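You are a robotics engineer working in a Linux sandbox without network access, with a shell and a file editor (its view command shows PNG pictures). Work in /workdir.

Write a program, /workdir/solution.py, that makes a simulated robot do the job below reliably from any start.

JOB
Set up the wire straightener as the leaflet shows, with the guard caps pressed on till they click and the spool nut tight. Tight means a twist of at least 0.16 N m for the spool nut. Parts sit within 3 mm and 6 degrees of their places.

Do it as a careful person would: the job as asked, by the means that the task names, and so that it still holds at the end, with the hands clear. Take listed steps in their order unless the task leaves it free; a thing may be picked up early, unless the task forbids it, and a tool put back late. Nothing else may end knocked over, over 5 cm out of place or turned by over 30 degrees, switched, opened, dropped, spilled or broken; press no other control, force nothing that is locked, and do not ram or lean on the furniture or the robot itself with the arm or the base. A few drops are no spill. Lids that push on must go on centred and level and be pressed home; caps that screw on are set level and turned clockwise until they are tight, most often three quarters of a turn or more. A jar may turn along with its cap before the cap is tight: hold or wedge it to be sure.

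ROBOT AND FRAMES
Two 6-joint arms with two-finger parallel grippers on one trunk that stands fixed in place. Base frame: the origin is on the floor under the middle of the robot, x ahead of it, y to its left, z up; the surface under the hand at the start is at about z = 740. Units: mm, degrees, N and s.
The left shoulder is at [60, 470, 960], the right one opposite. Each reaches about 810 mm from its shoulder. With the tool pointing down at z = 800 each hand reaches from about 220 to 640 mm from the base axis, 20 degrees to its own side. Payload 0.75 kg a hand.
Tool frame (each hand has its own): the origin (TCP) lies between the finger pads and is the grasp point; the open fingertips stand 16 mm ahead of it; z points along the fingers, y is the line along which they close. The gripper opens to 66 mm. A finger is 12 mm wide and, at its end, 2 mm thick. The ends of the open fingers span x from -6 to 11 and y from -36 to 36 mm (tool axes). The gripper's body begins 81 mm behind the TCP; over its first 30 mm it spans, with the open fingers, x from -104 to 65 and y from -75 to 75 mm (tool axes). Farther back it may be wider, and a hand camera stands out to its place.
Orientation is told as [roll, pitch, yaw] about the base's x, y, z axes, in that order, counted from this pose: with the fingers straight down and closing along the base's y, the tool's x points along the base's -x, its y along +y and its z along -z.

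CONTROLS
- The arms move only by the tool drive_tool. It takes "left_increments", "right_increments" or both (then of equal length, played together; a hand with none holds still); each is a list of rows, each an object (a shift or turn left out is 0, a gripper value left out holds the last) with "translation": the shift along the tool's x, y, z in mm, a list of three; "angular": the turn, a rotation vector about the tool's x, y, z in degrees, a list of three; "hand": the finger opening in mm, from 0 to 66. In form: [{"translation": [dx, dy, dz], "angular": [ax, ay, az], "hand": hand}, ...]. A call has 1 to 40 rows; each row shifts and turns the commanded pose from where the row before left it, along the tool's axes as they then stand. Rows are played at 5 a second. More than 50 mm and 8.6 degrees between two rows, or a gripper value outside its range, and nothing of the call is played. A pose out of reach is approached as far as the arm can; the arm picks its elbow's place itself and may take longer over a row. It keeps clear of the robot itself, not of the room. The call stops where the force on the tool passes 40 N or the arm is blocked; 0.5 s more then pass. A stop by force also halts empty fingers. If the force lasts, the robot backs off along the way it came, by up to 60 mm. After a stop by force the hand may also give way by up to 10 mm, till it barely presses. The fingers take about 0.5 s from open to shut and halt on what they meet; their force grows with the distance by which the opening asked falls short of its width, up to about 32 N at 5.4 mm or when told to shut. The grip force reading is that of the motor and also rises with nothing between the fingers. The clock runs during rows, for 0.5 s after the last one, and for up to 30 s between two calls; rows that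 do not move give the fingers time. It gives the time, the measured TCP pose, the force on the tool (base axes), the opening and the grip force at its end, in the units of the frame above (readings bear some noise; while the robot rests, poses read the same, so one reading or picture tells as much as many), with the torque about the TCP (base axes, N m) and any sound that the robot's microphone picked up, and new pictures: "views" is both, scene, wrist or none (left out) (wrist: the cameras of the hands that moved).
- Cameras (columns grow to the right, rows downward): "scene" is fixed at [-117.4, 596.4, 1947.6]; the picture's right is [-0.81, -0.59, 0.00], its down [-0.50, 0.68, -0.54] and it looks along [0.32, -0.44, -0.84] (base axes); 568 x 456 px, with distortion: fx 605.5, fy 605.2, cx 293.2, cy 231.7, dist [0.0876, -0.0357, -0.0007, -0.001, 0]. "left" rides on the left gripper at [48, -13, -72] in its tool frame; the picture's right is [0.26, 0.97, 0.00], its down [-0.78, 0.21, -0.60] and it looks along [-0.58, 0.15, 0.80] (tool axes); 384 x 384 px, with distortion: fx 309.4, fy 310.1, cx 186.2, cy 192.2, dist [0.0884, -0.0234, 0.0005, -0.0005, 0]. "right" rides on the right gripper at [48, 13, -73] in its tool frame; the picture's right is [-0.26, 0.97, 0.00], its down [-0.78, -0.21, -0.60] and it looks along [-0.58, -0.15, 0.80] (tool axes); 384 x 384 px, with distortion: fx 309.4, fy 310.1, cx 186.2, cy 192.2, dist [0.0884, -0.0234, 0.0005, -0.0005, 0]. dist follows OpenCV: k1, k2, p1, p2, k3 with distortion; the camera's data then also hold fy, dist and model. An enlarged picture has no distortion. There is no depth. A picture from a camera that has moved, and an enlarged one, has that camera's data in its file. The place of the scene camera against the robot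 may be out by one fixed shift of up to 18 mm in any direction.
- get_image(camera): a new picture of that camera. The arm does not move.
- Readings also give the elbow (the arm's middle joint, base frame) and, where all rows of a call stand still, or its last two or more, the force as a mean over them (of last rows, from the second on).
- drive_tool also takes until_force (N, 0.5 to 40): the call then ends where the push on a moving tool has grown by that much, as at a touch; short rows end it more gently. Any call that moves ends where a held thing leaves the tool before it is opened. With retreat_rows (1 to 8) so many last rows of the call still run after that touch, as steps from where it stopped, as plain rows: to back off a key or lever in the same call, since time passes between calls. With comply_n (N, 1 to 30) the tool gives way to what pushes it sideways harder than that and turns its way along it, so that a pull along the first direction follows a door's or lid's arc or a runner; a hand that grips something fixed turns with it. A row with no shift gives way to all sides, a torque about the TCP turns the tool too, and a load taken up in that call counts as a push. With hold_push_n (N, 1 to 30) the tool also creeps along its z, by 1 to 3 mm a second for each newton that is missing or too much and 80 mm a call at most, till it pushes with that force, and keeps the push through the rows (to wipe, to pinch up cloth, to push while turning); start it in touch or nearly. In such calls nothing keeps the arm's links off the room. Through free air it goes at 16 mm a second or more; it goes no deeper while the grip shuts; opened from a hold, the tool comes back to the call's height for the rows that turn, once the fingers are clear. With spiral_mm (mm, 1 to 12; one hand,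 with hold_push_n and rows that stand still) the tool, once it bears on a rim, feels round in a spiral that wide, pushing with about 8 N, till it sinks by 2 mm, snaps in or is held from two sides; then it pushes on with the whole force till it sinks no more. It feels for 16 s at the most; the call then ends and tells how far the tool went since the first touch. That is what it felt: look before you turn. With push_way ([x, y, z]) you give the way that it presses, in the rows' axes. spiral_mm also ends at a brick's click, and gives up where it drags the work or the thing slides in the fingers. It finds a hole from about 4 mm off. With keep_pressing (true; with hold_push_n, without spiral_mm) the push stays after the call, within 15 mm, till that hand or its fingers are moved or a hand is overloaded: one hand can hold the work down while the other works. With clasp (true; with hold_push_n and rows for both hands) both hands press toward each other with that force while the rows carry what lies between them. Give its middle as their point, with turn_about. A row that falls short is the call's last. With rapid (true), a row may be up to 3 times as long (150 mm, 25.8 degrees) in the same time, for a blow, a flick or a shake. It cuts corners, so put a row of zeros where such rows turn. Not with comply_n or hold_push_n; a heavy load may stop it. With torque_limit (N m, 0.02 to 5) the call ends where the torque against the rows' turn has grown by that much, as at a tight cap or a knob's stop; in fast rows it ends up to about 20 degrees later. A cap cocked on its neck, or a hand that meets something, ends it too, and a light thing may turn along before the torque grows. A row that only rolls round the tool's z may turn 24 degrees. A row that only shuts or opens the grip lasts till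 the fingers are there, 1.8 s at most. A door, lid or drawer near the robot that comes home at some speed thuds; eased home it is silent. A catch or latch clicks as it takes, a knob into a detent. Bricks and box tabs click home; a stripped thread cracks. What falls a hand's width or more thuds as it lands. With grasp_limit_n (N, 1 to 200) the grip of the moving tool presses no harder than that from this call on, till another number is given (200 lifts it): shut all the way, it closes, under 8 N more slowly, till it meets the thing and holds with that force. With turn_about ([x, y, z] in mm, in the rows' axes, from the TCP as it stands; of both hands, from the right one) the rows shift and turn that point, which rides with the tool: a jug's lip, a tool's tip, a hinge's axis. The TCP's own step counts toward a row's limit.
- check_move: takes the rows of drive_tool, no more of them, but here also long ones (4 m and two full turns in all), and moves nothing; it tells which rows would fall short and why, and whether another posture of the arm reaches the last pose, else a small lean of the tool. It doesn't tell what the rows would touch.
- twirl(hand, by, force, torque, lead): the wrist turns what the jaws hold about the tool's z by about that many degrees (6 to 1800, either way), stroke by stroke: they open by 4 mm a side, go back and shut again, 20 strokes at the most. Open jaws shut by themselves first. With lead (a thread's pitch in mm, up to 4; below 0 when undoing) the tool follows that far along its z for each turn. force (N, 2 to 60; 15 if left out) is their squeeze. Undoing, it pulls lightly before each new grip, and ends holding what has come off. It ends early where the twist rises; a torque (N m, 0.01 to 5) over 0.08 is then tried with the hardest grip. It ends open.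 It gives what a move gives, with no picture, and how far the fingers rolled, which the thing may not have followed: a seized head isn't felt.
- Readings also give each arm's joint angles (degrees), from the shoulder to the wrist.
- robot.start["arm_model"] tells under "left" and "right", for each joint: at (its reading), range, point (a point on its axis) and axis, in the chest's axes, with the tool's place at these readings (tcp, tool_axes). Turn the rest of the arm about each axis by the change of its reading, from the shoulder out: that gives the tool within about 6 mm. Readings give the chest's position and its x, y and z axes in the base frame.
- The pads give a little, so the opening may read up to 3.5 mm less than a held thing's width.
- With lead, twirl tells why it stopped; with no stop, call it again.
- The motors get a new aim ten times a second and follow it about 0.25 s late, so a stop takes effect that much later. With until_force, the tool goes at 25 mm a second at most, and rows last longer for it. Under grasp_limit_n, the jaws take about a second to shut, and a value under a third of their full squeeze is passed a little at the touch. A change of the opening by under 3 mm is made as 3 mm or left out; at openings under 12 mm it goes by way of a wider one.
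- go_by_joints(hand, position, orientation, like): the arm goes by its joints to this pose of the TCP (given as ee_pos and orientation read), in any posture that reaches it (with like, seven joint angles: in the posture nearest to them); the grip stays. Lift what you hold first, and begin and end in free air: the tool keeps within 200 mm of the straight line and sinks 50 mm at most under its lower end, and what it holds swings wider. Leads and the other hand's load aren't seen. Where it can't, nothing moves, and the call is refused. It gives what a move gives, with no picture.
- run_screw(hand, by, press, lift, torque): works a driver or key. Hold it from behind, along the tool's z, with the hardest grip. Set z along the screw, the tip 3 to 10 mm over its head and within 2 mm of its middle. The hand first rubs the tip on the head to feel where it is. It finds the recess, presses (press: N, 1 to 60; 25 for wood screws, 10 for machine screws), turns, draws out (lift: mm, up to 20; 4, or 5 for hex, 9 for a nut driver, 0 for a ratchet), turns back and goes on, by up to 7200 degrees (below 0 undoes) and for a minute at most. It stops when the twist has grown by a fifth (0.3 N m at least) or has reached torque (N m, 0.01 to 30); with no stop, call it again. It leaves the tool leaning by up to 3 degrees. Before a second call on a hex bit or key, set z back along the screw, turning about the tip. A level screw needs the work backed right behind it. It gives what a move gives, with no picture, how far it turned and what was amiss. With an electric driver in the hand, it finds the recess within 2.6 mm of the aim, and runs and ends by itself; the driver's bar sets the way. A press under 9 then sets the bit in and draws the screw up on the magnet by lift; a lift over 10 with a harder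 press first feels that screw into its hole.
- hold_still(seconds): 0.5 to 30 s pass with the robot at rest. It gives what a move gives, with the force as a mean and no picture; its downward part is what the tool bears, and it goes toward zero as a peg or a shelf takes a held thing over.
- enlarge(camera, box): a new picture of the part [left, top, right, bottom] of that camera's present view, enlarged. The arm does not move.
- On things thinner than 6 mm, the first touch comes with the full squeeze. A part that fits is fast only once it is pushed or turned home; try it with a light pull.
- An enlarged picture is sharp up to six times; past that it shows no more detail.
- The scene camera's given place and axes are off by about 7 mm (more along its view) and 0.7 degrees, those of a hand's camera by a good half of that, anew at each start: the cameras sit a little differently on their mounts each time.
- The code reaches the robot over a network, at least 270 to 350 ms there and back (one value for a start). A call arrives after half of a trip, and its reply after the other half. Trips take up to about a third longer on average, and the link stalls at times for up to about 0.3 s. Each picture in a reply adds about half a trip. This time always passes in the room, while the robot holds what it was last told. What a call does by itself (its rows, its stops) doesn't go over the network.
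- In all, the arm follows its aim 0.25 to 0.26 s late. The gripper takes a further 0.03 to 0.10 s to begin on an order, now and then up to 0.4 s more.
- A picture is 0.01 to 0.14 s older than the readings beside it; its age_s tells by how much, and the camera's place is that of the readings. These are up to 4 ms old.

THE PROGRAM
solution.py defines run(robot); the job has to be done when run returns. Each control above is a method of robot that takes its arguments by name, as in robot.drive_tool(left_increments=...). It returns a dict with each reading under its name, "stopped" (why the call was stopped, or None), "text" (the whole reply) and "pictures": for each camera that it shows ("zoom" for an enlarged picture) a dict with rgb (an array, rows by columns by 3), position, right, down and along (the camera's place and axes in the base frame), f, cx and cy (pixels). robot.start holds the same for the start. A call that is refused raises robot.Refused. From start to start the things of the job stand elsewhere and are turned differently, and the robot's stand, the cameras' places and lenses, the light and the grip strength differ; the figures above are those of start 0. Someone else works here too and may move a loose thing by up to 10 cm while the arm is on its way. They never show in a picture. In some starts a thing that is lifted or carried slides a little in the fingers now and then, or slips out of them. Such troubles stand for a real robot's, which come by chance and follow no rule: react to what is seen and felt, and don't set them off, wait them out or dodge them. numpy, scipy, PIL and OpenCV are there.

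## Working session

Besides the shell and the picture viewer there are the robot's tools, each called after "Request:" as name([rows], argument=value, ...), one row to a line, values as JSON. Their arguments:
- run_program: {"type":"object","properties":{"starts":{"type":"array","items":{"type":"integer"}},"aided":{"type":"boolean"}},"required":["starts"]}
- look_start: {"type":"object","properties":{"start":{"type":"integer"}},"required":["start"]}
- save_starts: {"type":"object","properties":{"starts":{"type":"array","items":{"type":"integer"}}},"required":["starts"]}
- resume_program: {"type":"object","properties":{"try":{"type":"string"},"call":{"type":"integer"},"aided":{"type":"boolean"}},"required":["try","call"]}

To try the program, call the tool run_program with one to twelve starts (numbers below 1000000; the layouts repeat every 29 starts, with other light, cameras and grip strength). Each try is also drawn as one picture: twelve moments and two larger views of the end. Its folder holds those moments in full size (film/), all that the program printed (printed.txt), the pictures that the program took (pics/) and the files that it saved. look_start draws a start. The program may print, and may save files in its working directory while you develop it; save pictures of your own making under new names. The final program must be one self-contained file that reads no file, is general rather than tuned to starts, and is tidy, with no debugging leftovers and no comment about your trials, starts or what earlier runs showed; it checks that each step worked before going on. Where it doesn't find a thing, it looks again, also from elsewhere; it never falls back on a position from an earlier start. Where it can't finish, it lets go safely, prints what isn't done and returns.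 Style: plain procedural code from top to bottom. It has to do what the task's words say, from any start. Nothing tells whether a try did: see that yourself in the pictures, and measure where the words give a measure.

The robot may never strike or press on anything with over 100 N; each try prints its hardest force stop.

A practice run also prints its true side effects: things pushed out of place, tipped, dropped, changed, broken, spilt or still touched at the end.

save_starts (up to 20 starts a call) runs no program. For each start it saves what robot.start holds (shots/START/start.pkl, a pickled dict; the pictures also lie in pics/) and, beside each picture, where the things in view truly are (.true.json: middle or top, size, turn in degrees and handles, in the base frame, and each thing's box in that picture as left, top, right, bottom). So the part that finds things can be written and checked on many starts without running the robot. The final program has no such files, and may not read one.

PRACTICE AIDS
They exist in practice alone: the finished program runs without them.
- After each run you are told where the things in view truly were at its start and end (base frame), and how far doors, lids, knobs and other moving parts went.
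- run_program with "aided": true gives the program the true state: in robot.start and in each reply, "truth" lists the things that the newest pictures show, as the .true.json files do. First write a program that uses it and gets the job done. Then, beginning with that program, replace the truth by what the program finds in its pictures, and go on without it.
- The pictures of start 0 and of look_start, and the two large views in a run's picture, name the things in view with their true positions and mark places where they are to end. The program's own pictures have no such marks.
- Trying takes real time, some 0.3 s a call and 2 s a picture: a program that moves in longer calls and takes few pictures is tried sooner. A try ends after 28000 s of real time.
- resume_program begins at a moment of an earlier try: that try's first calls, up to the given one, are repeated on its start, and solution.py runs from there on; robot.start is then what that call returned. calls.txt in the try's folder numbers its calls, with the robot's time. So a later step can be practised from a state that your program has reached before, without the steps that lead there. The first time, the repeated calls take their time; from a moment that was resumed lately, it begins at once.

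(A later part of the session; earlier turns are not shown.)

```bash
cd /workdir && cut -c1-220 runs/034_start336/trace.txt | head -150; cat src/i_base.py
```

```text
[11 18] mount left [ 2.28  1.3  -8.07 -0.01 -0.01  0.  ] [np.float64(0.92), np.float64(0.92), np.float64(0.92)]
[13 22] spot 568 -19 [336.  91.] [np.float64(0.81), np.float64(0.44)]
[13 22] calibrate [array([ 0. ,  0.3, -0. , -2.8, -0.6, -0.3]), array([ 0., -0.,  0.,  0.,  0.,  0.])]
[15 27] view 0.91 197
[15 27] calibrate [array([ 0. , -0.2,  0.7, -3.3, -0.7,  1.3]), array([-0., -0.,  0., -0., -0., -0.])]
[17 33] view 0.93 280
[17 33] calibrate [array([ 0. ,  0.3, -0.1, -3.6, -0.4,  1.4]), array([-0., -0.,  0., -0., -0., -0.])]
[19 39] view 0.76 201
[19 39] calibrate [array([ 0. ,  0.2,  0. , -3.4, -0.5,  1.4]), array([-0.,  0.,  0., -0.,  0., -0.])]
[21 42] view 0.86 274
[21 42] calibrate [array([ 0. ,  0.1,  0.2, -3.3, -0.7,  1. ]), array([-0., -0.,  0., -0., -0.,  0.])]
[23 48] view 0.9 392
[23 48] calibrate [array([-0. ,  0. ,  0.3, -3.5, -0.7,  0.9]), array([-0.,  0., -0., -0., -0.,  0.])]
[25 52] view 0.82 259
[25 52] calibrate [array([-0. , -0.1,  0.4, -3.5, -0.7,  1. ]), array([-0., -0.,  0., -0., -0., -0.])]
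[25 52] balance [1.01 1.   0.98]
[33 66] mount right [ 1.39 -1.4  -1.7  -0.01 -0.01  0.  ] [np.float64(0.97), np.float64(0.97), np.float64(0.97)]
[35 70] spot 556 -34 [324.  88.] [np.float64(0.7), np.float64(0.44)]
[35 70] calibrate [array([ 2.7, -0.1,  0.5, -3.5, -0.7,  1. ]), array([ -2.7,   2.2,   4.3,   2.7, -11.6,  -2.8])]
[37 76] view 0.62 161
[39 81] view 0.95 453
[39 81] calibrate [array([ 1.3, -0.1,  0.6, -3.5, -0.7,  1.1]), array([-0.9, -0.8,  1.4,  3.1, -1.5,  0.7])]
[41 87] view 0.97 305
[41 87] calibrate [array([ 1.4, -0.1,  0.6, -3.5, -0.7,  1.1]), array([-1.2, -1. ,  1.5,  2.8, -1.7, -0.3])]
[43 91] view 0.95 277
[43 91] calibrate [array([ 1.4, -0.2,  0.6, -3.5, -0.8,  1.1]), array([-1. , -0.9,  1.4,  2.6, -1.6, -0.1])]
[45 96] view 0.85 366
[45 96] calibrate [array([ 1.5, -0.1,  0.6, -3.5, -0.7,  1.1]), array([-1.1, -0.3,  0.1,  2.6, -0.6, -0.3])]
[47 101] view 0.85 398
[47 101] calibrate [array([ 1.5, -0.2,  0.6, -3.5, -0.7,  1.1]), array([-1. , -0.4,  0.4,  2.5, -0.8, -0.2])]
[47 101] balance [1.01 0.99 0.99]
[51 108] scan 21 spool spool [582. 261. 762.] 1 1.23
[52 108] scan 22 guide guide [516. 292. 775.] 1 1.31
[53 108] scan 23 cap cap [483. 465. 736.] 179 1.21
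[54 108] scan 24 cap cap [610. 471. 737.] 179 1.21
[55 108] scan 25 cap cap [679. 428. 748.] 0 0.35
[58 117] scan 27 ring ring [712. 434. 747.] 23 1.11
[61 122] scan 29 spool spool [513. 249. 771.] 87 0.38
[62 122] scan 30 guide guide [522. 227. 777.] 1 1.23
[63 122] scan 31 nut nut [495. 181. 747.] 48 1.05
[64 122] scan 32 cap cap [519. 201. 744.] 90 0.64
[65 122] scan 33 cap cap [508. 303. 757.] 2 0.42
[68 136] scan 35 spool spool [496. 241. 774.] 88 0.38
[69 136] scan 36 nut nut [497. 179. 746.] 48 1.04
[70 136] scan 37 cap cap [524. 199. 740.] 88 0.87
[78 156] scan 41 guard guard [ 678. -320.  766.] 1 1.33
[79 156] scan 42 brass roller brass roller [ 506. -401.  757.] 1 1.22
[80 156] scan 43 nylon roller nylon roller [ 462. -438.  747.] 1 1.17
[85 166] scan 46 brass roller brass roller [ 538. -211.  756.] 1 1.22
[86 166] scan 47 brass roller brass roller [ 601. -175.  750.] 90 1.18
[87 166] scan 48 nylon roller nylon roller [ 678. -200.  758.] 1 1.18
[94 186] cost 261.93079661652223 [94 186] better place (np.float64(19.4), array([-34., -25.,   0.,   0.,   0.,  10.]))
[94 186] drag right [-125.    0.   24.] [-21.67 -52.47   0.  ] 2.1 tilt 8 yaw 105 q2 61
[98 208] dragged [ 7.5  3.1 -1. ] [ 20.5  21.6 -13. ] 9.8
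[99 210] dragged [ 3.7 -4.1 -0.7] [ 22.6  20.9 -14.4] 9.8
[104 218] spot 524 -61 [315.  87.] [np.float64(0.75), np.float64(0.48)]
[104 218] cost 117.12149898229964 [104 218] better place (np.float64(19.6), array([-50., -18.,   0.,   0.,   0.,  14.]))
[104 218] drag left [76.  10.5 23. ] [-12.27  13.28   0.  ] 6.7 tilt 48 yaw 0 q2 50
[110 239] STOPPED drive_tool stopped in row 5 (left hand): the force on the tool passed its limit at 40 N (the readings
[110 239] dragged [16.6 -0.6  0.8] [-5.5  3.1 -1.1] 7.4
[117 249] spot 527 -54 [318.  96.] [np.float64(0.78), np.float64(0.46)]
[117 249] cost 122.44099599861752 [117 249] better place (np.float64(17.1), array([-47.,  -2.,   0.,   0.,   0.,  19.]))
[117 249] drag left [76.  10.5 23. ] [-25.24  25.85   0.  ] 7.4 tilt 44 yaw 0 q2 45
[122 263] STOPPED drive_tool stopped in row 3 (left hand): the force on the tool passed its limit at 40 N (the readings
[122 263] dragged [ 24.5 -24.3   1.2] [-16.7  15.6   1.4] 7.4
[129 273] spot 529 -54 [319.  96.] [np.float64(0.79), np.float64(0.45)]
[129 273] cost 120.20396908630882 [129 273] better place (np.float64(17.1), array([-46.,  -2.,   0.,   0.,   0.,  20.]))
[129 273] drag left [76.  10.5 23. ] [-25.35  25.74   0.  ] 7.4 tilt 44 yaw 0 q2 45
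[135 290] STOPPED drive_tool stopped in row 4 (left hand): the force on the tool passed its limit at 40 N (the readings
[135 290] dragged [ 24.5 -25.7   1.9] [-15.5  14.3   0.6] 7.4
[142 300] spot 527 -52 [318.  95.] [np.float64(0.77), np.float64(0.45)]
[142 300] cost 115.24441533145557 [142 300] better place (np.float64(16.2), array([-47.,  -1.,   0.,   0.,   0.,  20.]))
[142 300] drag left [76.  10.5 23. ] [-25.37  25.71   0.  ] 7.1 tilt 44 yaw 0 q2 46
[148 316] STOPPED drive_tool stopped in row 4 (left hand): the force on the tool passed its limit at 40 N (the readings
[148 316] dragged [ 25.3 -25.9   2.8] [-10.1   9.   -1.3] 7.4
[155 326] spot 525 -49 [316.  95.] [np.float64(0.77), np.float64(0.45)]
[155 326] cost 108.88457352146611 [155 326] better place (np.float64(15.2), array([-47.,   1.,   0.,   0.,   0.,  21.]))
[155 326] drag left [76.  10.5 23. ] [-25.45  25.62   0.  ] 6.9 tilt 44 yaw 0 q2 48
[160 339] STOPPED drive_tool stopped in row 4 (left hand): the force on the tool passed its limit at 40 N (the readings
[160 339] dragged [ 23.1 -23.8   2.6] [-16.4  14.4   1.4] 7.8
[167 349] spot 523 -48 [316.  95.] [np.float64(0.77), np.float64(0.46)]
[167 349] cost 101.67768294441008 [167 349] better place (np.float64(90.3), array([-26., -38.,   0.,   0.,   0.,  23.]))
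[167 349] drag left [-125.    0.   24.] [ 20.49 -34.39   0.  ] 5.4 tilt 40 yaw 0 q2 63
[171 366] dragged [-0.5 -2.6 -0.4] [ -5.    9.9 -10.1] 9.8
[176 374] spot 533 -69 [315.  97.] [np.float64(0.77), np.float64(0.46)]
[176 374] cost 89.17828616649143 [176 374] better place False
[176 374] ===== guide [142.8   0.    0. ]
[176 374] NO PLAN
[179 383] scan 60 guide guide [517. 291. 777.] 1 1.27
[179 383] NO PLAN
[182 387] scan 62 guide guide [516. 291. 777.] 1 1.27
[182 387] NO PLAN
[185 390] scan 64 guide guide [517. 291. 776.] 1 1.25
[185 390] NO PLAN
[188 395] scan 66 guide guide [517. 291. 776.] 1 1.24
[188 395] NO PLAN
[191 399] scan 68 guide guide [517. 291. 776.] 1 1.25
[191 399] NO PLAN
[194 404] scan 70 guide guide [517. 291. 777.] 1 1.27
[194 404] NO PLAN
[197 408] scan 72 guide guide [517. 291. 777.] 1 1.27
[197 408] FAILED
[199 413] END ['guide not fitted', 'guide not fitted', 'brass roller not fitted', 'brass roller not fitted', 'brass roller not fitted', 'nylon roller not fitted', 'nylon roller not fitted', 'guard not fitted', 'cap not f
[199 413] real 648


# ---------------------------------------------------------------- drawing the base within reach
# An arm can slide the base only toward its own shoulder or away from it, and only with leverage; a push needs more.

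HANDLES = np.array([(*SPINDLE, 24), (*POSTS[1], 24), (*BACK_PINS[2], 23)])
FRICTION_RADIUS = 125.0


def reach_cost(bases):
    """How hard the seats are to reach with the base at each of these poses.
    Guides and guard can only be held in a few planes, and the posts are in the way of some.
    It helps if one hand reaches both slots, so that a guide can change hands in one."""
    def spans(wrists):
        ways = [(carry(bases, wrists) - arm["shoulder"]) * (1, -arm["side"], 1) for arm in ARMS.values()]
        return [(np.linalg.norm(way, axis=2) + 900 * np.maximum(0, heading(way) + 2 * DEG - SWING)).min(1)
                for way in ways]

    guide = hand_pose(np.array([[0], [90], [180], [270]]) * DEG, np.array([0, 24, 36, 48]) * DEG)
    guard = spin(0, np.array([[-5], [5]]) * DEG) @ hand_pose(0, np.array([-30, 0, 30]) * DEG)
    guide, guard = (poses[..., :3, 2].reshape(-1, 3) for poses in (guide, guard))
    slots = np.array([spans((x, y, 18) - HAND * guide[guide[:, 0] * np.sign(x) < 0.5]) for x, y in SLOTS])
    beyond = [(np.min(spans([(*place, HAND)]), 0) - 600) / (30 if place == SPINDLE else 50)
              for place in SLOTS + POSTS + [SPINDLE]]
    beyond += [(span - 535) / 19 for span in slots.min(1)]
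    beyond += [np.minimum((slots.max(0).min(0) - np.maximum(535, slots.min(1).max(0))) / 19, 2.2)]
    beyond += [(spans((32, 0, 45) - HAND * guard)[1] - 560) / 19]
    return (np.maximum(beyond, 0) ** 2).sum(0)


def base_room(bases):
    """The least distance between the base's outline at each of these poses and the things round it."""
    outline = carry(bases, np.vstack(box_edges(0, 0, 0, 160, 45, ANY, 18))[:, :3])
    things = floors()[:2] + SCENE["fixtures"] + [part_block(part) for part in SCENE["parts"] if part["seat"] is None]
    near = [one for one in things if level_gap(SCENE["base"][:3, 3], [one]) < 300]
    to_table_edge = outline[..., 0].min(1) - min(board[0, 3] for board in SCENE["boards"]) + 255
    return np.min([to_table_edge] + [level_gap(outline, [one]).min((1, 2)) for one in near], 0)


def slides(bases, room, leverage):
    """Where bases get to when a hand pulls or pushes a peg: the arm, the peg, the poses, and the effort for each."""
    for arm in ARMS.values():
        for handle in HANDLES:
            for step, count, least in ((18, 5, leverage), (-20, 2, leverage + 0.25)):
                poses, effort = bases, 0
                for _ in range(count):
                    peg = carry(poses, [handle])[:, 0]
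                    way = (arm["shoulder"] - peg) * (1, 1, 0)
                    lever = np.cross(peg - poses[:, :3, 3], unit(way))[:, 2] / FRICTION_RADIUS
                    move, far = step / (1 + lever ** 2), np.linalg.norm(way, axis=1) - min(step, 0)
                    poses = frame(pos=unit(way) * move[:, None]) @ poses @ spin(2, move * lever / FRICTION_RADIUS)
                    possible = (far < 732) & (np.abs(lever) > least) & (base_room(poses) > room)
                    strain = 1.5 + (step < 0) + np.maximum(far - 708, 0) / 2.5
                    effort = np.maximum(effort, np.where(possible, strain, np.inf))
                    yield arm, handle, poses, effort


def best_slide(first, leverage):
    """The first of a few slides that make the seats much easier to reach and move the base little; or None."""
    def cost(bases):
        moved = inv(first) @ bases
        strayed = np.array([np.linalg.norm(moved[:, :2, 3], axis=1) / 45, np.abs(heading(moved[:, :, 0])) / (27 * DEG)])
        hard = reach_cost(bases)
        return hard + 2 * np.maximum(hard - 5, 0) + (strayed + np.maximum(strayed - 1, 0)).sum(0)

    bases = SCENE["base"][None]
    room = min(12, base_room(first[None])[0] - 1, max(4, base_room(bases)[0] - 1))
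    best, least, routes = None, cost(bases)[0], [(None, 1.0)]
    trace("cost", least, end=" ")
    for _ in range(16 * (least > 3)):
        ends = {}
        for arm, handle, poses, more in slides(bases, room, leverage):
            fine = np.isfinite(more)
            for k, total in zip(np.flatnonzero(fine), cost(poses[fine])):
                slide, effort = routes[k][0] or (arm, handle, poses[k]), routes[k][1] + more[k]
                cell = (*np.round(poses[k, :2, 3] / 20), round(heading(poses[k, :, 0]) / (7 * DEG)))
                if cell not in ends or total + effort < ends[cell][0]:
                    ends[cell] = total + effort, poses[k], (slide, effort)
                if total + effort < least:
                    best, least = slide, total + effort
        ends = [end for end in ends.values() if end[2][1] + 2 < least]
        if not ends:
            break
        _, bases, routes = zip(*ends)
        bases = np.array(bases)
    trace("better place", best is not None and (round(least, 1), np.round(gap(first, best[2]) / np.r_[1, 1, 1, DEG, DEG, DEG])))
    return best


def drag_base(arm, handle, target):
    """Takes the base by a post or by the spindle and slides it along the table. Tells whether it came along."""
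    place = carry(SCENE["base"], handle)
    step = carry(target, handle) - place
    peg = {"kind": "peg", "pose": flat_pose(*place, heading(step))}
    # A finger behind the peg holds it better than friction does.
    yaws, tilts = (np.ravel(grid) * DEG for grid in np.meshgrid(np.arange(0, 180, 15), np.arange(-52, 53, 4)))
    options = hand_pose(yaws, tilts) @ shift(-PAD, 0, -8.8), np.full(len(yaws), 18), 5 * np.cos(yaws) ** 2
    costs, turns = grip_costs(arm, peg, peg["pose"], 40, options)
    grips = peg["pose"] @ symmetries("peg")[turns] @ options[0]
    costs[~reachable(arm, shift(*step) @ grips)] = np.inf
    grip = grips[np.argmin(costs)]
    trace("drag", arm["hand"], handle, step, '%.1f' % costs.min(), 'tilt', round(180 - slant(grip) / DEG), 'yaw', round(yaws[np.argmin(costs)] / DEG), 'q2', round(tool_angles(arm, grip)[2] / DEG))
    if np.isinf(costs.min()) or not travel(take_turn(arm), raised(grip, 45), 26):
        return False
    settle(arm, raised(grip, 45), (1.5, 3), 2)
    straight(arm, grip, pace=6, free=False)
    set_fingers(arm, 0, 2)
    held, goal, lead = arm["width"] > 6, shift(*step) @ grip, np.zeros(3)
    inward = unit((arm["shoulder"] - goal[:3, 3]) * (1, 1, 0))
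    # Lifting the peg a little eases a push. A pull does that by itself.
    lift = 12 * (step @ inward < 0)
    for _ in range(2 * held):
        reply = straight(arm, shift(*lead) @ goal, pace=2.5, free=False, push=-lift)
        trace("dragged", np.round(off(arm, goal), 1), arm["force"], arm["width"])
        lead = -inward * np.clip(off(arm, goal) @ inward, -15, 15)
        if reply["stopped"] or np.linalg.norm(lead) < 4:
            break
    straight(arm, tool_pose(arm), free=False)
    let_go(arm, 26, 45)
    found = find_base(arm)
    if found:
        move_base(levelled(found["pose"]))
    return (carry(SCENE["base"], handle) - place) @ step > step @ step / 4


def draw_base_near():
    """Slides the base a little where some of its seats are at the edge of the arms' reach."""
    first = SCENE["base"]
    misses = 0
    for _ in range(24):
        slide = best_slide(first, 0.42 + 0.04 * misses) if misses < 7 else None
        if slide is None:
            break
        misses += not drag_base(*slide)
```

View /workdir/runs/034_start336/film.png

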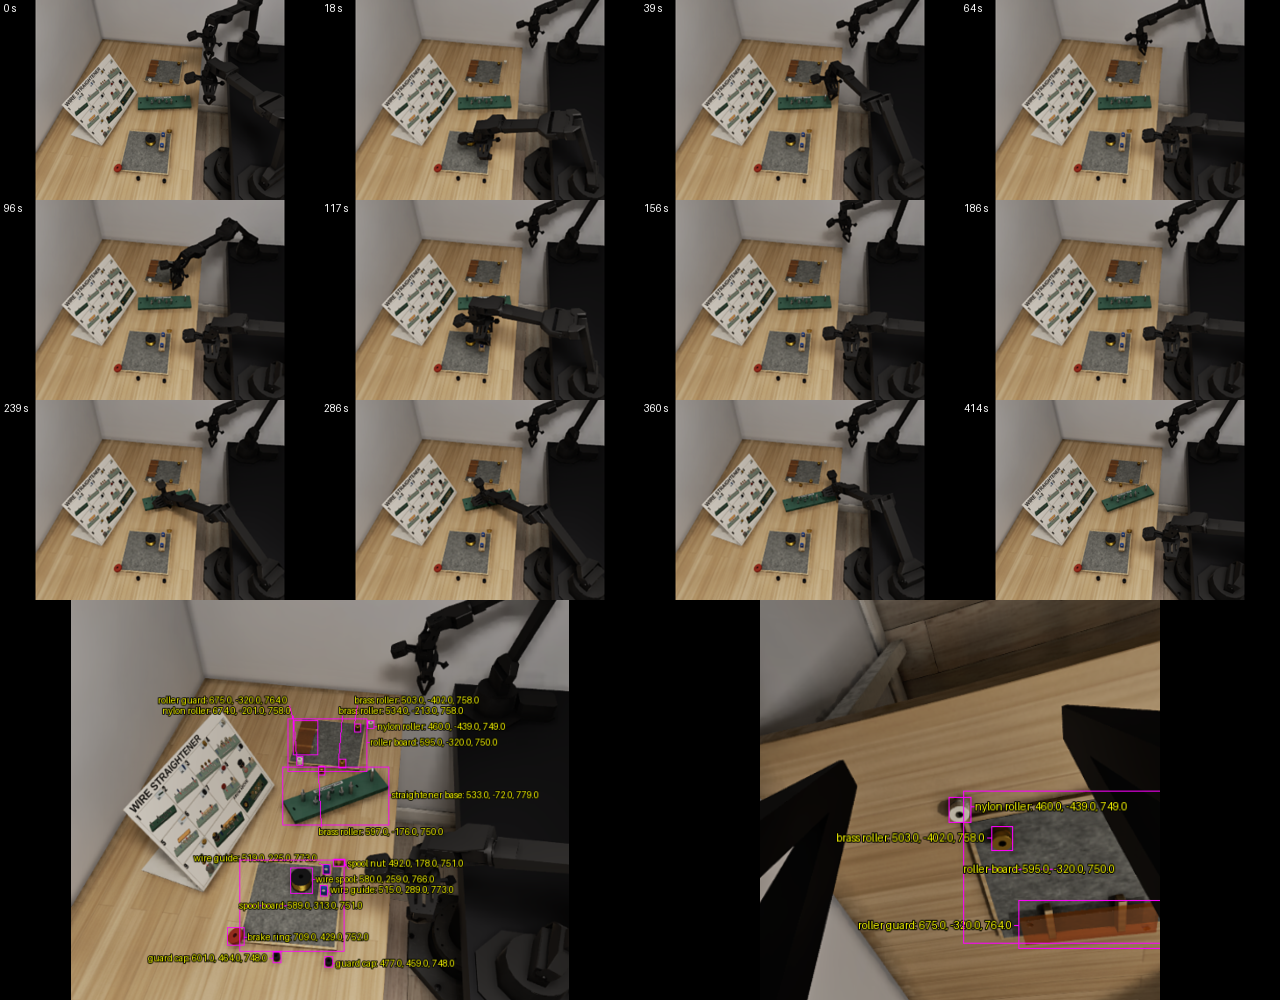

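```bash
cd /workdir && for d in runs/0[23]*_start*; do s=${d##*start}; if [ $((s % 29)) -eq 17 ] && [ -f $d/trace.txt ]; then echo "== $d"; grep -E "drag|better place|STOPPED|END" $d/trace.txt | cut -c1-200 | sed 's/np.float64//g'; fi; done
```

```text
== runs/020_start133
[93 169] cost 71.18888443451337 [93 169] better place ((17.6), array([-4., 10.,  0.,  0.,  0., -5.]), array([-71.,  26.,   0.,   0.,   0.,  38.]))
[93 169] drag left [-125.    0.   24.] [-7.89 18.72  0.  ] 4.4 tilt 32 yaw 45 q2 60
[99 187] dragged [ 1.3 -2.6 -0.5] [ 14.6 -26.5 -12.3] 9.9
[104 194] cost 75.93775202452147 [104 194] better place ((24.6), array([-21.,  52.,   0.,   0.,   0., -22.]), array([-87.,  60.,   0.,   0.,   0., -75.]))
[104 194] drag left [-125.    0.   24.] [-28.33  77.64   0.  ] 3.9 tilt 28 yaw 60 q2 55
[108 212] dragged [10.3  1.  -0.5] [ 17.  -22.7 -13.8] 9.9
[109 214] dragged [ 8.5  5.5 -0.1] [ 17.5 -20.7 -15.4] 9.9
[114 221] cost 66.27056579448852 [114 221] better place ((16.1), array([ -2.,  34.,   0.,   0.,   0., -13.]), array([-71.,  23.,   0.,   0.,   0.,  40.]))
[114 221] drag left [-125.    0.   24.] [ 15.33 -39.69   0.  ] 1.9 tilt 4 yaw 90 q2 64
[119 236] STOPPED drive_tool stopped in row 5 (left hand): the force on the tool passed its limit at 40 N (the readings
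[119 236] dragged [-13.6  38.1  -0.7] [  8.8 -10.9   3. ] 10.1
[126 246] cost 65.05196311880123 [126 246] better place ((16.2), array([ -3.,  35.,   0.,   0.,   0., -13.]), array([-72.,  24.,   0.,   0.,   0.,  40.]))
[126 246] drag left [-125.    0.   24.] [ 15.27 -39.73   0.  ] 1.9 tilt 4 yaw 90 q2 65
[130 259] STOPPED drive_tool stopped in row 5 (left hand): the force on the tool passed its limit at 40 N (the readings
[130 259] dragged [-12.7  36.7  -3. ] [ 10.  -13.8   0.5] 10.1
[137 269] cost 65.82423123825247 [137 269] better place ((16.1), array([ -2.,  35.,   0.,   0.,   0., -13.]), array([-71.,  24.,   0.,   0.,   0.,  40.]))
[137 269] drag left [-125.    0.   24.] [ 15.32 -39.71   0.  ] 1.9 tilt 4 yaw 90 q2 65
[143 284] STOPPED drive_tool stopped in row 5 (left hand): the force on the tool passed its limit at 40 N (the readings
[143 284] dragged [-17.7  35.9  -3.7] [  9.3 -15.8  -1. ] 9.1
[150 293] cost 65.76392196311193 [150 293] better place ((16.1), array([ -2.,  35.,   0.,   0.,   0., -13.]), array([-71.,  25.,   0.,   0.,   0.,  40.]))
[150 293] drag left [-125.    0.   24.] [ 15.35 -39.7    0.  ] 1.9 tilt 4 yaw 90 q2 65
[154 307] STOPPED drive_tool stopped in row 5 (left hand): the force on the tool passed its limit at 40 N (the readings
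[154 307] dragged [-12.6  38.3  -1. ] [ 4.1 -6.1  0.9] 10.1
[161 317] cost 65.34892474253282 [161 317] better place ((16.3), array([ -9.,  48.,   0.,   0.,   0., -18.]), array([-55.,  31.,   0.,   0.,   0.,  30.]))
[161 317] drag left [-125.    0.   24.] [  7.66 -19.93   0.  ] 1.9 tilt 4 yaw 90 q2 66
[166 331] STOPPED drive_tool stopped in row 4 (left hand): the force on the tool passed its limit at 40 N (the readings
[166 331] dragged [-5.1 17.  -1.4] [  8.2 -13.1   1.5] 10.1
[173 341] cost 65.0640872080783 [173 341] better place ((16.2), array([-32.,  44.,   0.,   0.,   0., -13.]), array([-52.,  42.,   0.,   0.,   0.,  34.]))
[173 341] drag right [-125.    0.   24.] [-14.27 -38.09   0.  ] 4.0 tilt 28 yaw 135 q2 61
[179 361] dragged [ 6.5 -1.5 -1.2] [ 13.4  23.5 -11.8] 9.9
[184 368] cost 64.38390714619288 [184 368] better place ((15.8), array([-9., 20.,  0.,  0.,  0., -6.]), array([-64.,  32.,   0.,   0.,   0.,  37.]))
[184 368] drag left [-125.    0.   24.] [ 15.14 -39.18   0.  ] 2.4 tilt 16 yaw 75 q2 64
[190 386] STOPPED drive_tool stopped in row 5 (left hand): the force on the tool passed its limit at 40 N (the readings
[190 386] dragged [-13.1  36.8  -2.3] [  8.9 -14.7   0.4] 9.7
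[197 396] cost 64.76094827537429 [197 396] better place ((15.7), array([-38.,  23.,   0.,   0.,   0.,  -5.]), array([-63.,  33.,   0.,   0.,   0.,  38.]))
[197 396] drag right [-125.    0.   24.] [-13.27 -39.06   0.  ] 3.0 tilt 16 yaw 120 q2 57
[204 417] dragged [ 7.4  0.7 -0.6] [ 17.1  23.9 -11.4] 9.7
[205 419] dragged [ 6.3 -5.1 -0.4] [ 18.2  21.7 -13.5] 9.9
[210 426] cost 52.958386684394085 [210 426] better place ((15.0), array([-22.,  -1.,   0.,   0.,   0.,   4.]), array([-63.,  18.,   0.,   0.,   0.,  33.]))
[210 426] drag left [-125.    0.   24.] [ 15.95 -37.85   0.  ] 3.5 tilt 20 yaw 45 q2 63
[217 446] STOPPED drive_tool stopped in row 8 (left hand): the held thing left the tool; the commanded pose is now the 
[217 446] dragged [10.5  5.4  2.2] [ 0.  -0.1  0.5] 0.0
[224 455] cost 50.85078416145168 [224 455] better place ((17.3), array([-40.,   5.,   0.,   0.,   0.,   1.]), array([-59.,  34.,   0.,   0.,   0.,  35.]))
[224 455] drag right [-125.    0.   24.] [ -6.61 -19.86   0.  ] 1.9 tilt 4 yaw 90 q2 61
[230 474] dragged [ 4.6  2.  -0.8] [ 18.4  24.6 -11.9] 9.9
[231 475] dragged [ 3.6 -2.2 -0.9] [ 20.1  24.  -11.8] 9.9
[236 483] cost 41.88384552751228 [236 483] better place ((13.5), array([-33.,  -6.,   0.,   0.,   0.,   6.]), array([-62.,  23.,   0.,   0.,   0.,  31.]))
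[236 483] drag left [-125.    0.   24.] [  8.23 -18.61   0.  ] 4.1 tilt 28 yaw 45 q2 60
[243 502] dragged [ 2.2  7.4 -3.7] [-10.1  21.1   3.6] 8.6
[244 504] dragged [ 6.1  5.5 -3.9] [-14.8  32.6   7.1] 6.3
[249 511] cost 42.12222673360853 [249 511] better place ((20.2), array([-12.,  18.,   0.,   0.,   0.,  -6.]), array([-60.,  26.,   0.,   0.,   0.,  43.]))
[249 511] drag right [-125.    0.   24.] [15.21 39.91  0.  ] 1.9 tilt 4 yaw 90 q2 70
[255 530] STOPPED drive_tool stopped in row 5 (right hand): the force on the tool passed its limit at 40 N (the reading
[255 530] dragged [-13.7 -37.6  -3.8] [10.2 14.2 -1.1] 10.1
[262 540] cost 41.88417989717258 [262 540] better place ((15.0), array([-28., -17.,   0.,   0.,   0.,  11.]), array([-60.,  20.,   0.,   0.,   0.,  32.]))
[262 540] drag left [-125.    0.   24.] [ 17.35 -36.59   0.  ] 4.5 tilt 28 yaw 30 q2 64
[269 560] dragged [ 3.3  9.7 -6.4] [-17.5  33.2   6.4] 4.4
[270 562] dragged [ 7.5  3.4 -7.7] [-16.1  33.6   5.3] 3.2
[275 569] cost 40.095320199570565 [275 569] better place ((17.3), array([-8.,  8.,  0.,  0.,  0., -1.]), array([-47.,  48.,   0.,   0.,   0.,  28.]))
[275 569] drag right [-125.    0.   24.] [16.26 39.51  0.  ] 1.9 tilt 4 yaw 90 q2 73
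[282 590] STOPPED drive_tool stopped in row 5 (right hand): the force on the tool passed its limit at 40 N (the reading
[282 590] dragged [-15.8 -38.8  -4.2] [ 9.4 11.3  0.2] 10.3
[289 600] cost 39.27843984831444 [289 600] better place ((13.0), array([-44.,   5.,   0.,   0.,   0.,  10.]), array([-68.,  23.,   0.,   0.,   0.,  40.]))
[289 600] drag left [76.  10.5 23. ] [-13.67  14.81   0.  ] 6.6 tilt 48 yaw 0 q2 54
[297 620] dragged [ 2.6  2.1 -0.2] [ 25.6 -19.2 -13.4] 7.6
[302 627] cost 34.29078853513049 [302 627] better place ((9.9), array([-31., -17.,   0.,   0.,   0.,  19.]), array([-66.,  30.,   0.,   0.,   0.,  36.]))
[302 627] drag left [-125.    0.   24.] [ 19.41 -35.13   0.  ] 5.0 tilt 32 yaw 15 q2 65
[308 642] dragged [ 2.2  7.9 -5.9] [-15.6  32.    7.2] 2.9
[309 644] dragged [ 5.6  2.9 -7. ] [-16.8  34.3   6.2] 1.7
[315 652] cost 32.5410960466164 [315 652] better place ((10.0), array([-30., -22.,   0.,   0.,   0.,  22.]), array([-65.,  24.,   0.,   0.,   0.,  38.]))
[315 652] drag left [-125.    0.   24.] [ 20.05 -34.7    0.  ] 5.2 tilt 36 yaw 0 q2 67
[321 666] dragged [-3.7  2.6 -2.7] [-15.5  27.2   6.8] 4.6
[322 668] dragged [-1.6 -0.5 -3.2] [-17.7  29.5   5.5] 3.6
[327 675] cost 31.546644867973843 [327 675] better place ((10.0), array([-31., -22.,   0.,   0.,   0.,  20.]), array([-66.,  25.,   0.,   0.,   0.,  36.]))
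[327 675] drag left [-125.    0.   24.] [ 10.09 -17.3    0.  ] 5.3 tilt 36 yaw 0 q2 60
[332 687] dragged [-2.6  3.1 -3.4] [-16.7  29.3   6.7] 6.3
[351 720] END ['guide not fitted', 'guide not fitted', 'brass roller not fitted', 'brass roller not fitted', 'brass roller not fitted', 'nylon roller not fitted', 'nylon roller not fitted', 'guard not
== runs/021_start133
[0 0] cost 71.18888443451337 [0 0] better place ((18.4), array([-4.,  9.,  0.,  0.,  0., -4.]), array([-70.,   0.,   0.,   0.,   0.,  34.]))
[0 0] drag left [-125.    0.   24.] [-7.14 16.84  0.  ] 4.4 tilt 32 yaw 45 q2 59
[6 185] dragged [ 1.  -2.4 -1.4] [ 14.2 -25.7 -12.5] 9.9
[11 193] cost 75.51509310860628 [11 193] better place ((13.4), array([-43., -26.,   0.,   0.,   0.,  11.]), array([-75.,   9.,   0.,   0.,   0.,  38.]))
[11 193] drag right [-125.    0.   24.] [-27.74 -70.39   0.  ] 2.2 tilt 12 yaw 105 q2 60
[18 214] dragged [9.4 4.5 3.7] [ 20.4  21.4 -11.5] 9.9
[19 216] dragged [ 4.1 -2.6  4.2] [19.5 20.4 -9.6] 9.9
[24 224] cost 26.25983415955488 [24 224] better place False
== runs/022_start133
[0 0] cost 203.5666533035401 [0 0] better place ((16.3), array([-33., -25.,   0.,   0.,   0.,  10.]), array([-81.,  31.,   0.,   0.,   0.,  45.]))
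[0 0] drag right [-125.    0.   24.] [-21.57 -52.51   0.  ] 2.1 tilt 8 yaw 105 q2 61
[4 183] dragged [11.5 -0.6  0.4] [ 20.7  21.4 -12.3] 9.9
[5 185] dragged [ 8.2 -4.7  0.9] [ 23.1  21.1 -12.8] 9.9
[10 192] cost 83.22236775418246 [10 192] better place ((17.3), array([-46., -20.,   0.,   0.,   0.,  14.]), array([-77.,  15.,   0.,   0.,   0.,  42.]))
[10 192] drag left [76.  10.5 23. ] [-12.3   13.25   0.  ] 7.0 tilt 48 yaw 0 q2 48
[16 212] STOPPED drive_tool stopped in row 5 (left hand): the force on the tool passed its limit at 40 N (the readings
[16 212] dragged [14.   4.1  3.1] [-13.8  12.3   2.7] 7.6
[23 221] cost 104.25891653208991 [23 221] better place ((13.5), array([-54.,  11.,   0.,   0.,   0.,  24.]), array([-74.,  25.,   0.,   0.,   0.,  50.]))
[23 221] drag left [76.  10.5 23. ] [-38.52  38.05   0.  ] 7.1 tilt 44 yaw 0 q2 47
[29 236] STOPPED drive_tool stopped in row 3 (left hand): the force on the tool passed its limit at 40 N (the readings
[29 236] dragged [ 37.1 -34.   -0.7] [-21.   19.6   4.4] 7.8
[36 245] cost 101.59547814412447 [36 245] better place ((12.3), array([-55.,  14.,   0.,   0.,   0.,  25.]), array([-78.,  38.,   0.,   0.,   0.,  46.]))
[36 245] drag left [76.  10.5 23. ] [-38.72  37.83   0.  ] 6.6 tilt 44 yaw 0 q2 49
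[42 260] STOPPED drive_tool stopped in row 5 (left hand): the force on the tool passed its limit at 40 N (the readings
[42 260] dragged [ 35.1 -30.5   1.2] [-21.5  20.9   6.3] 7.6
[49 269] cost 81.85079776742677 [49 269] better place ((10.0), array([-29., -22.,   0.,   0.,   0.,  21.]), array([-68.,  31.,   0.,   0.,   0.,  40.]))
[49 269] drag left [-125.    0.   24.] [ 10.32 -17.15   0.  ] 5.4 tilt 40 yaw 0 q2 63
[53 282] dragged [ 0.9 -2.  -0.4] [-16.5  29.   -7.7] 9.9
[58 289] cost 71.73464293306895 [58 289] better place ((7.4), array([-68.,  29.,   0.,   0.,   0.,  40.]), array([-68.,  29.,   0.,   0.,   0.,  40.]))
[58 289] drag left [76.  10.5 23. ] [-67.59  59.4    0.  ] 6.5 tilt 48 yaw 165 q2 54
[63 306] dragged [9.8 1.6 1.4] [ 17.7 -14.2 -13.2] 7.6
[64 307] dragged [5.2 5.3 1.6] [ 17.5 -13.5 -15. ] 7.8
[69 316] cost 4.865980571835702 [69 316] better place False
== runs/023_start162
[94 191] cost 202.50188509619701 [94 191] better place ((18.4), array([-33., -25.,   0.,   0.,   0.,  10.]), array([-81.,  31.,   0.,   0.,   0.,  45.]))
[94 191] drag right [-125.    0.   24.] [-21.57 -52.51   0.  ] 2.1 tilt 8 yaw 105 q2 61
[98 209] dragged [8.3 2.2 0.9] [ 20.4  22.6 -12.3] 9.7
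[99 211] dragged [ 4.4 -2.9  1.2] [ 21.4  21.7 -12. ] 9.7
[104 218] cost 81.60298556892289 [104 218] better place ((18.3), array([-47., -18.,   0.,   0.,   0.,  14.]), array([-79.,  16.,   0.,   0.,   0.,  42.]))
[104 218] drag left [76.  10.5 23. ] [-12.29  13.26   0.  ] 6.9 tilt 48 yaw 0 q2 49
[113 246] STOPPED drive_tool stopped in row 4 (left hand): the force on the tool passed its limit at 40 N (the readings
[114 248] STOPPED drive_tool stopped in row 4 (left hand): the force on the tool passed its limit at 40 N (the readings
[116 251] STOPPED drive_tool stopped in row 3 (left hand): the force on the tool passed its limit at 40 N (the readings
[121 259] cost 110.78587557879858 [121 259] better place ((16.8), array([-42.,  -1.,   0.,   0.,   0.,  20.]), array([-74.,  33.,   0.,   0.,   0.,  47.]))
[121 259] drag left [76.  10.5 23. ] [-25.41  25.7    0.  ] 7.8 tilt 52 yaw 165 q2 48
[125 274] STOPPED drive_tool stopped in row 4 (left hand): the force on the tool passed its limit at 40 N (the readings
[125 274] dragged [ 24.7 -27.1   0.3] [-8.9  6.3  1.4] 7.7
[132 284] cost 108.84632875708142 [132 284] better place ((17.8), array([-42.,  -4.,   0.,   0.,   0.,  19.]), array([-74.,  30.,   0.,   0.,   0.,  47.]))
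[132 284] drag left [76.  10.5 23. ] [-25.34  25.76   0.  ] 7.1 tilt 48 yaw 0 q2 48
[138 300] STOPPED drive_tool stopped in row 4 (left hand): the force on the tool passed its limit at 40 N (the readings
[138 300] dragged [ 26.  -26.    0.8] [-5.5  4.7  0.2] 7.6
[145 309] cost 108.20660989547218 [145 309] better place ((16.6), array([-51.,   9.,   0.,   0.,   0.,  23.]), array([-75.,  33.,   0.,   0.,   0.,  44.]))
[145 309] drag left [76.  10.5 23. ] [-38.36  38.24   0.  ] 7.6 tilt 52 yaw 165 q2 49
[151 325] STOPPED drive_tool stopped in row 4 (left hand): the force on the tool passed its limit at 40 N (the readings
[151 325] dragged [ 37.1 -36.5  -1.5] [-11.7   7.    1.2] 7.6
[158 335] cost 108.85469295449515 [158 335] better place ((17.0), array([-42.,  -2.,   0.,   0.,   0.,  20.]), array([-75.,  32.,   0.,   0.,   0.,  47.]))
[158 335] drag left [76.  10.5 23. ] [-25.38  25.72   0.  ] 7.8 tilt 52 yaw 165 q2 48
[162 347] STOPPED drive_tool stopped in row 4 (left hand): the force on the tool passed its limit at 40 N (the readings
[162 347] dragged [ 25.5 -26.4  -0.3] [-12.8   7.7   2.3] 7.7
[169 357] cost 108.76517813549178 [169 357] better place False
[183 393] END ['guide not fitted', 'guide not fitted', 'brass roller not fitted', 'brass roller not fitted', 'brass roller not fitted', 'nylon roller not fitted', 'nylon roller not fitted', 'guard not
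== runs/024_start162
[16 289] STOPPED drive_tool stopped in row 1 (left hand): the force on the tool passed its limit at 40 N (the readings
[21 295] STOPPED drive_tool stopped in row 1 (left hand): the force on the tool passed its limit at 40 N (the readings
== runs/025_start162
[0 0] cost 202.50188509619701 [0 0] better place ((18.4), array([-33., -25.,   0.,   0.,   0.,  10.]), array([-81.,  31.,   0.,   0.,   0.,  45.]))
[0 0] drag right [-125.    0.   24.] [-21.57 -52.51   0.  ] 2.1 tilt 8 yaw 105 q2 61
[5 210] dragged [7.9 4.5 2.2] [ 21.2  22.6 -11.9] 9.7
[6 212] dragged [ 3.2 -3.   2.9] [ 20.7  21.5 -14.2] 9.7
[11 219] cost 81.51060046917384 [11 219] better place ((17.5), array([-48., -18.,   0.,   0.,   0.,  14.]), array([-79.,  17.,   0.,   0.,   0.,  42.]))
[11 219] drag left [76.  10.5 23. ] [-12.3   13.26   0.  ] 6.8 tilt 48 yaw 0 q2 50
[18 241] dragged [11.3  8.3  3.7] [ 27.6 -20.2 -13.8] 7.6
[23 248] cost 103.89618728072813 [23 248] better place ((13.9), array([-54.,  12.,   0.,   0.,   0.,  25.]), array([-77.,  36.,   0.,   0.,   0.,  46.]))
[23 248] drag left [76.  10.5 23. ] [-38.72  37.81   0.  ] 6.8 tilt 44 yaw 0 q2 48
[28 265] dragged [8.3 2.7 0.7] [ 23.1 -19.1 -13. ] 7.6
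[29 267] dragged [5.5 5.9 0.6] [ 22.9 -18.1 -13. ] 7.6
[34 275] cost 16.848610795268286 [34 275] better place ((7.0), array([-70.,  44.,   0.,   0.,   0.,  43.]), array([-70.,  44.,   0.,   0.,   0.,  43.]))
[34 275] drag left [104. -18.  24.] [-51.53  51.18   0.  ] 6.4 tilt 40 yaw 15 q2 49
[38 292] dragged [ 7.   3.6 -1.9] [ 20.1 -17.5 -12.7] 13.7
[43 300] cost 4.817303356785291 [43 300] better place False
== runs/028_start191
[90 193] cost 261.1371785454163 [90 193] better place ((19.3), array([-34., -25.,   0.,   0.,   0.,  10.]), array([-81.,  31.,   0.,   0.,   0.,  45.]))
[90 193] drag right [-125.    0.   24.] [-21.6 -52.5   0. ] 2.0 tilt 8 yaw 105 q2 62
[95 214] dragged [ 7.3  2.8 -0. ] [ 20.1  21.4 -13.1] 9.8
[96 216] dragged [ 3.6 -3.3  0.2] [ 18.8  18.8 -13. ] 9.8
[101 224] cost 117.42060602991896 [101 224] better place ((19.7), array([-49., -19.,   0.,   0.,   0.,  14.]), array([-73.,   5.,   0.,   0.,   0.,  38.]))
[101 224] drag left [76.  10.5 23. ] [-12.26  13.29   0.  ] 6.7 tilt 48 yaw 0 q2 50
[108 245] STOPPED drive_tool stopped in row 7 (left hand): the force on the tool passed its limit at 40 N (the readings
[108 245] dragged [17.7 -0.2  4.8] [-13.5  10.3   0.8] 7.7
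[115 255] cost 118.3373443910887 [115 255] better place ((16.6), array([-46.,  -1.,   0.,   0.,   0.,  20.]), array([-71.,  22.,   0.,   0.,   0.,  44.]))
[115 255] drag left [76.  10.5 23. ] [-25.32  25.77   0.  ] 7.3 tilt 44 yaw 0 q2 46
[119 271] dragged [ 4.6  1.4 -1.9] [ 25.  -22.4  -7.4] 7.3
[124 279] cost 63.4881759659666 [124 279] better place ((9.4), array([-59.,  24.,   0.,   0.,   0.,  30.]), array([-59.,  24.,   0.,   0.,   0.,  30.]))
[124 279] drag left [76.  10.5 23. ] [-39.54  36.86   0.  ] 5.9 tilt 40 yaw 0 q2 53
[130 299] dragged [7.2 2.3 0.7] [ 22.1 -19.1 -13. ] 7.7
[135 306] cost 8.27128621764123 [135 306] better place ((7.7), array([-69.,  42.,   0.,   0.,   0.,  43.]), array([-69.,  42.,   0.,   0.,   0.,  43.]))
[135 306] drag left [104. -18.  24.] [-38.99  37.95   0.  ] 5.6 tilt 40 yaw 15 q2 57
[141 324] dragged [6.3 3.9 0.1] [ 21.4 -18.1 -13.4] 13.6
[146 332] cost 5.330121450361858 [146 332] better place False
[358 745] STOPPED drive_tool stopped in row 17 (left hand): the force on the tool passed its limit at 40 N (the reading
[597 1333] STOPPED drive_tool stopped in row 7 (right hand): the torque grew by the amount asked; the commanded pose is 
[610 1358] STOPPED drive_tool stopped in row 9 (right hand): the torque grew by the amount asked; the commanded pose is 
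[620 1374] END []
== runs/029_start220
[99 197] cost 259.56454168832215 [99 197] better place ((18.9), array([-33., -25.,   0.,   0.,   0.,  10.]), array([-81.,  31.,   0.,   0.,   0.,  45.]))
[99 197] drag right [-125.    0.   24.] [-21.48 -52.55   0.  ] 2.0 tilt 8 yaw 105 q2 62
[105 219] STOPPED drive_tool stopped in row 22 (right hand): the held thing left the tool; the commanded pose is now th
[105 219] dragged [-2.9 11.   2.3] [-0.3 -2.   0.4] 0.0
[112 229] cost 152.82304176268735 [112 229] better place ((18.8), array([-45.,   2.,   0.,   0.,   0.,  14.]), array([-69.,  25.,   0.,   0.,   0.,  38.]))
[112 229] drag left [76.  10.5 23. ] [-24.76  26.43   0.  ] 7.4 tilt 48 yaw 0 q2 48
[124 257] cost 189.70816394428022 [124 257] better place ((21.6), array([-31.,  27.,   0.,   0.,   0., -14.]), array([-88.,  40.,   0.,   0.,   0., -72.]))
[124 257] drag left [-125.    0.   24.] [-33.68  85.04   0.  ] 5.0 tilt 36 yaw 30 q2 59
[129 279] dragged [ 5.6 -3.2  0.5] [ 13.1 -21.4 -12.9] 9.7
[130 281] dragged [2.5 2.  1.6] [ 13.5 -20.3 -14. ] 9.7
[135 288] cost 260.8560586218759 [135 288] better place ((19.6), array([-37.,  13.,   0.,   0.,   0.,  -3.]), array([-62.,  27.,   0.,   0.,   0.,  33.]))
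[135 288] drag right [-125.    0.   24.] [-12.03 -35.37   0.  ] 2.5 tilt 16 yaw 105 q2 59
[141 310] dragged [6.3 3.  3.4] [ 16.2  23.5 -10.1] 9.7
[142 312] dragged [ 4.3 -4.1  4.6] [16.9 24.  -9.9] 9.7
[147 320] cost 185.72256839788298 [147 320] better place ((20.3), array([-40.,  22.,   0.,   0.,   0.,   0.]), array([-64.,  34.,   0.,   0.,   0.,  37.]))
[147 320] drag left [76.  10.5 23. ] [-12.03  13.68   0.  ] 7.2 tilt 48 yaw 15 q2 54
[155 343] dragged [3.8 1.9 1.6] [ 20.6 -23.6 -15. ] 7.7
[160 351] cost 142.28426420977635 [160 351] better place ((14.2), array([-24.,  -0.,   0.,   0.,   0.,  10.]), array([-66.,  44.,   0.,   0.,   0.,  41.]))
[160 351] drag left [-125.    0.   24.] [ 17.33 -36.74   0.  ] 4.1 tilt 28 yaw 45 q2 65
[164 366] STOPPED drive_tool stopped in row 12 (left hand): the held thing left the tool; the commanded pose is now the
[164 366] dragged [ 6.6  2.  29.2] [-4.   8.8 -0.7] 0.0
[171 375] cost 128.21439442633758 [171 375] better place ((13.6), array([-26.,  -7.,   0.,   0.,   0.,  13.]), array([-56.,  32.,   0.,   0.,   0.,  28.]))
[171 375] drag left [-125.    0.   24.] [ 17.92 -36.26   0.  ] 4.4 tilt 32 yaw 45 q2 63
[177 391] STOPPED drive_tool stopped in row 14 (left hand): the held thing left the tool; the commanded pose is now the
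[177 391] dragged [12.6 -2.7 32.1] [ 2. -6. -1.] 0.0
[184 400] cost 111.81107269939648 [184 400] better place ((11.4), array([-26., -16.,   0.,   0.,   0.,  17.]), array([-66.,  36.,   0.,   0.,   0.,  35.]))
[184 400] drag left [-125.    0.   24.] [ 18.9  -35.52   0.  ] 5.0 tilt 32 yaw 15 q2 67
[188 415] dragged [-2.4 -6.   9.8] [-17.8  30.1  -3.6] 9.6
[193 422] cost 88.18316808738568 [193 422] better place ((10.3), array([-48.,   2.,   0.,   0.,   0.,  24.]), array([-69.,  28.,   0.,   0.,   0.,  36.]))
[193 422] drag left [76.  10.5 23. ] [-25.8   25.22   0.  ] 6.4 tilt 44 yaw 0 q2 51
[199 439] dragged [5.3 2.2 0.5] [ 23.6 -21.2 -12.7] 7.7
[204 447] cost 30.434650743462463 [204 447] better place ((7.7), array([-71.,  42.,   0.,   0.,   0.,  39.]), array([-71.,  42.,   0.,   0.,   0.,  39.]))
[204 447] drag left [76.  10.5 23. ] [-54.55  46.97   0.  ] 5.5 tilt 40 yaw 165 q2 58
[211 466] STOPPED drive_tool stopped in row 19 (left hand): the held thing left the tool; the commanded pose is now the
[211 466] dragged [ 22.2 -16.5   1.8] [-2.   1.4 -0.1] 0.0
[218 475] cost 9.059424727214337 [218 475] better place ((7.7), array([-67.,  40.,   0.,   0.,   0.,  42.]), array([-67.,  40.,   0.,   0.,   0.,  42.]))
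[218 475] drag left [104. -18.  24.] [-38.93  38.03   0.  ] 5.8 tilt 40 yaw 15 q2 55
[223 492] dragged [ 5.1 -0.5  0.8] [ 18.3 -18.3 -13.3] 13.7
[224 493] dragged [2.5 2.3 0.8] [ 18.9 -18.4 -13.8] 13.7
[229 501] cost 5.374639447581028 [229 501] better place False
[674 1459] STOPPED drive_tool stopped in row 24 (right hand): the torque grew by the amount asked; the commanded pose is
[686 1478] STOPPED drive_tool stopped in row 3 (right hand): the torque grew by the amount asked; the commanded pose is 
[696 1495] END []
== runs/034_start336
[94 186] cost 261.93079661652223 [94 186] better place ((19.4), array([-34., -25.,   0.,   0.,   0.,  10.]))
[94 186] drag right [-125.    0.   24.] [-21.67 -52.47   0.  ] 2.1 tilt 8 yaw 105 q2 61
[98 208] dragged [ 7.5  3.1 -1. ] [ 20.5  21.6 -13. ] 9.8
[99 210] dragged [ 3.7 -4.1 -0.7] [ 22.6  20.9 -14.4] 9.8
[104 218] cost 117.12149898229964 [104 218] better place ((19.6), array([-50., -18.,   0.,   0.,   0.,  14.]))
[104 218] drag left [76.  10.5 23. ] [-12.27  13.28   0.  ] 6.7 tilt 48 yaw 0 q2 50
[110 239] STOPPED drive_tool stopped in row 5 (left hand): the force on the tool passed its limit at 40 N (the readings
[110 239] dragged [16.6 -0.6  0.8] [-5.5  3.1 -1.1] 7.4
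[117 249] cost 122.44099599861752 [117 249] better place ((17.1), array([-47.,  -2.,   0.,   0.,   0.,  19.]))
[117 249] drag left [76.  10.5 23. ] [-25.24  25.85   0.  ] 7.4 tilt 44 yaw 0 q2 45
[122 263] STOPPED drive_tool stopped in row 3 (left hand): the force on the tool passed its limit at 40 N (the readings
[122 263] dragged [ 24.5 -24.3   1.2] [-16.7  15.6   1.4] 7.4
[129 273] cost 120.20396908630882 [129 273] better place ((17.1), array([-46.,  -2.,   0.,   0.,   0.,  20.]))
[129 273] drag left [76.  10.5 23. ] [-25.35  25.74   0.  ] 7.4 tilt 44 yaw 0 q2 45
[135 290] STOPPED drive_tool stopped in row 4 (left hand): the force on the tool passed its limit at 40 N (the readings
[135 290] dragged [ 24.5 -25.7   1.9] [-15.5  14.3   0.6] 7.4
[142 300] cost 115.24441533145557 [142 300] better place ((16.2), array([-47.,  -1.,   0.,   0.,   0.,  20.]))
[142 300] drag left [76.  10.5 23. ] [-25.37  25.71   0.  ] 7.1 tilt 44 yaw 0 q2 46
[148 316] STOPPED drive_tool stopped in row 4 (left hand): the force on the tool passed its limit at 40 N (the readings
[148 316] dragged [ 25.3 -25.9   2.8] [-10.1   9.   -1.3] 7.4
[155 326] cost 108.88457352146611 [155 326] better place ((15.2), array([-47.,   1.,   0.,   0.,   0.,  21.]))
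[155 326] drag left [76.  10.5 23. ] [-25.45  25.62   0.  ] 6.9 tilt 44 yaw 0 q2 48
[160 339] STOPPED drive_tool stopped in row 4 (left hand): the force on the tool passed its limit at 40 N (the readings
[160 339] dragged [ 23.1 -23.8   2.6] [-16.4  14.4   1.4] 7.8
[167 349] cost 101.67768294441008 [167 349] better place ((90.3), array([-26., -38.,   0.,   0.,   0.,  23.]))
[167 349] drag left [-125.    0.   24.] [ 20.49 -34.39   0.  ] 5.4 tilt 40 yaw 0 q2 63
[171 366] dragged [-0.5 -2.6 -0.4] [ -5.    9.9 -10.1] 9.8
[176 374] cost 89.17828616649143 [176 374] better place False
[199 413] END ['guide not fitted', 'guide not fitted', 'brass roller not fitted', 'brass roller not fitted', 'brass roller not fitted', 'nylon roller not fitted', 'nylon roller not fitted', 'guard not
```

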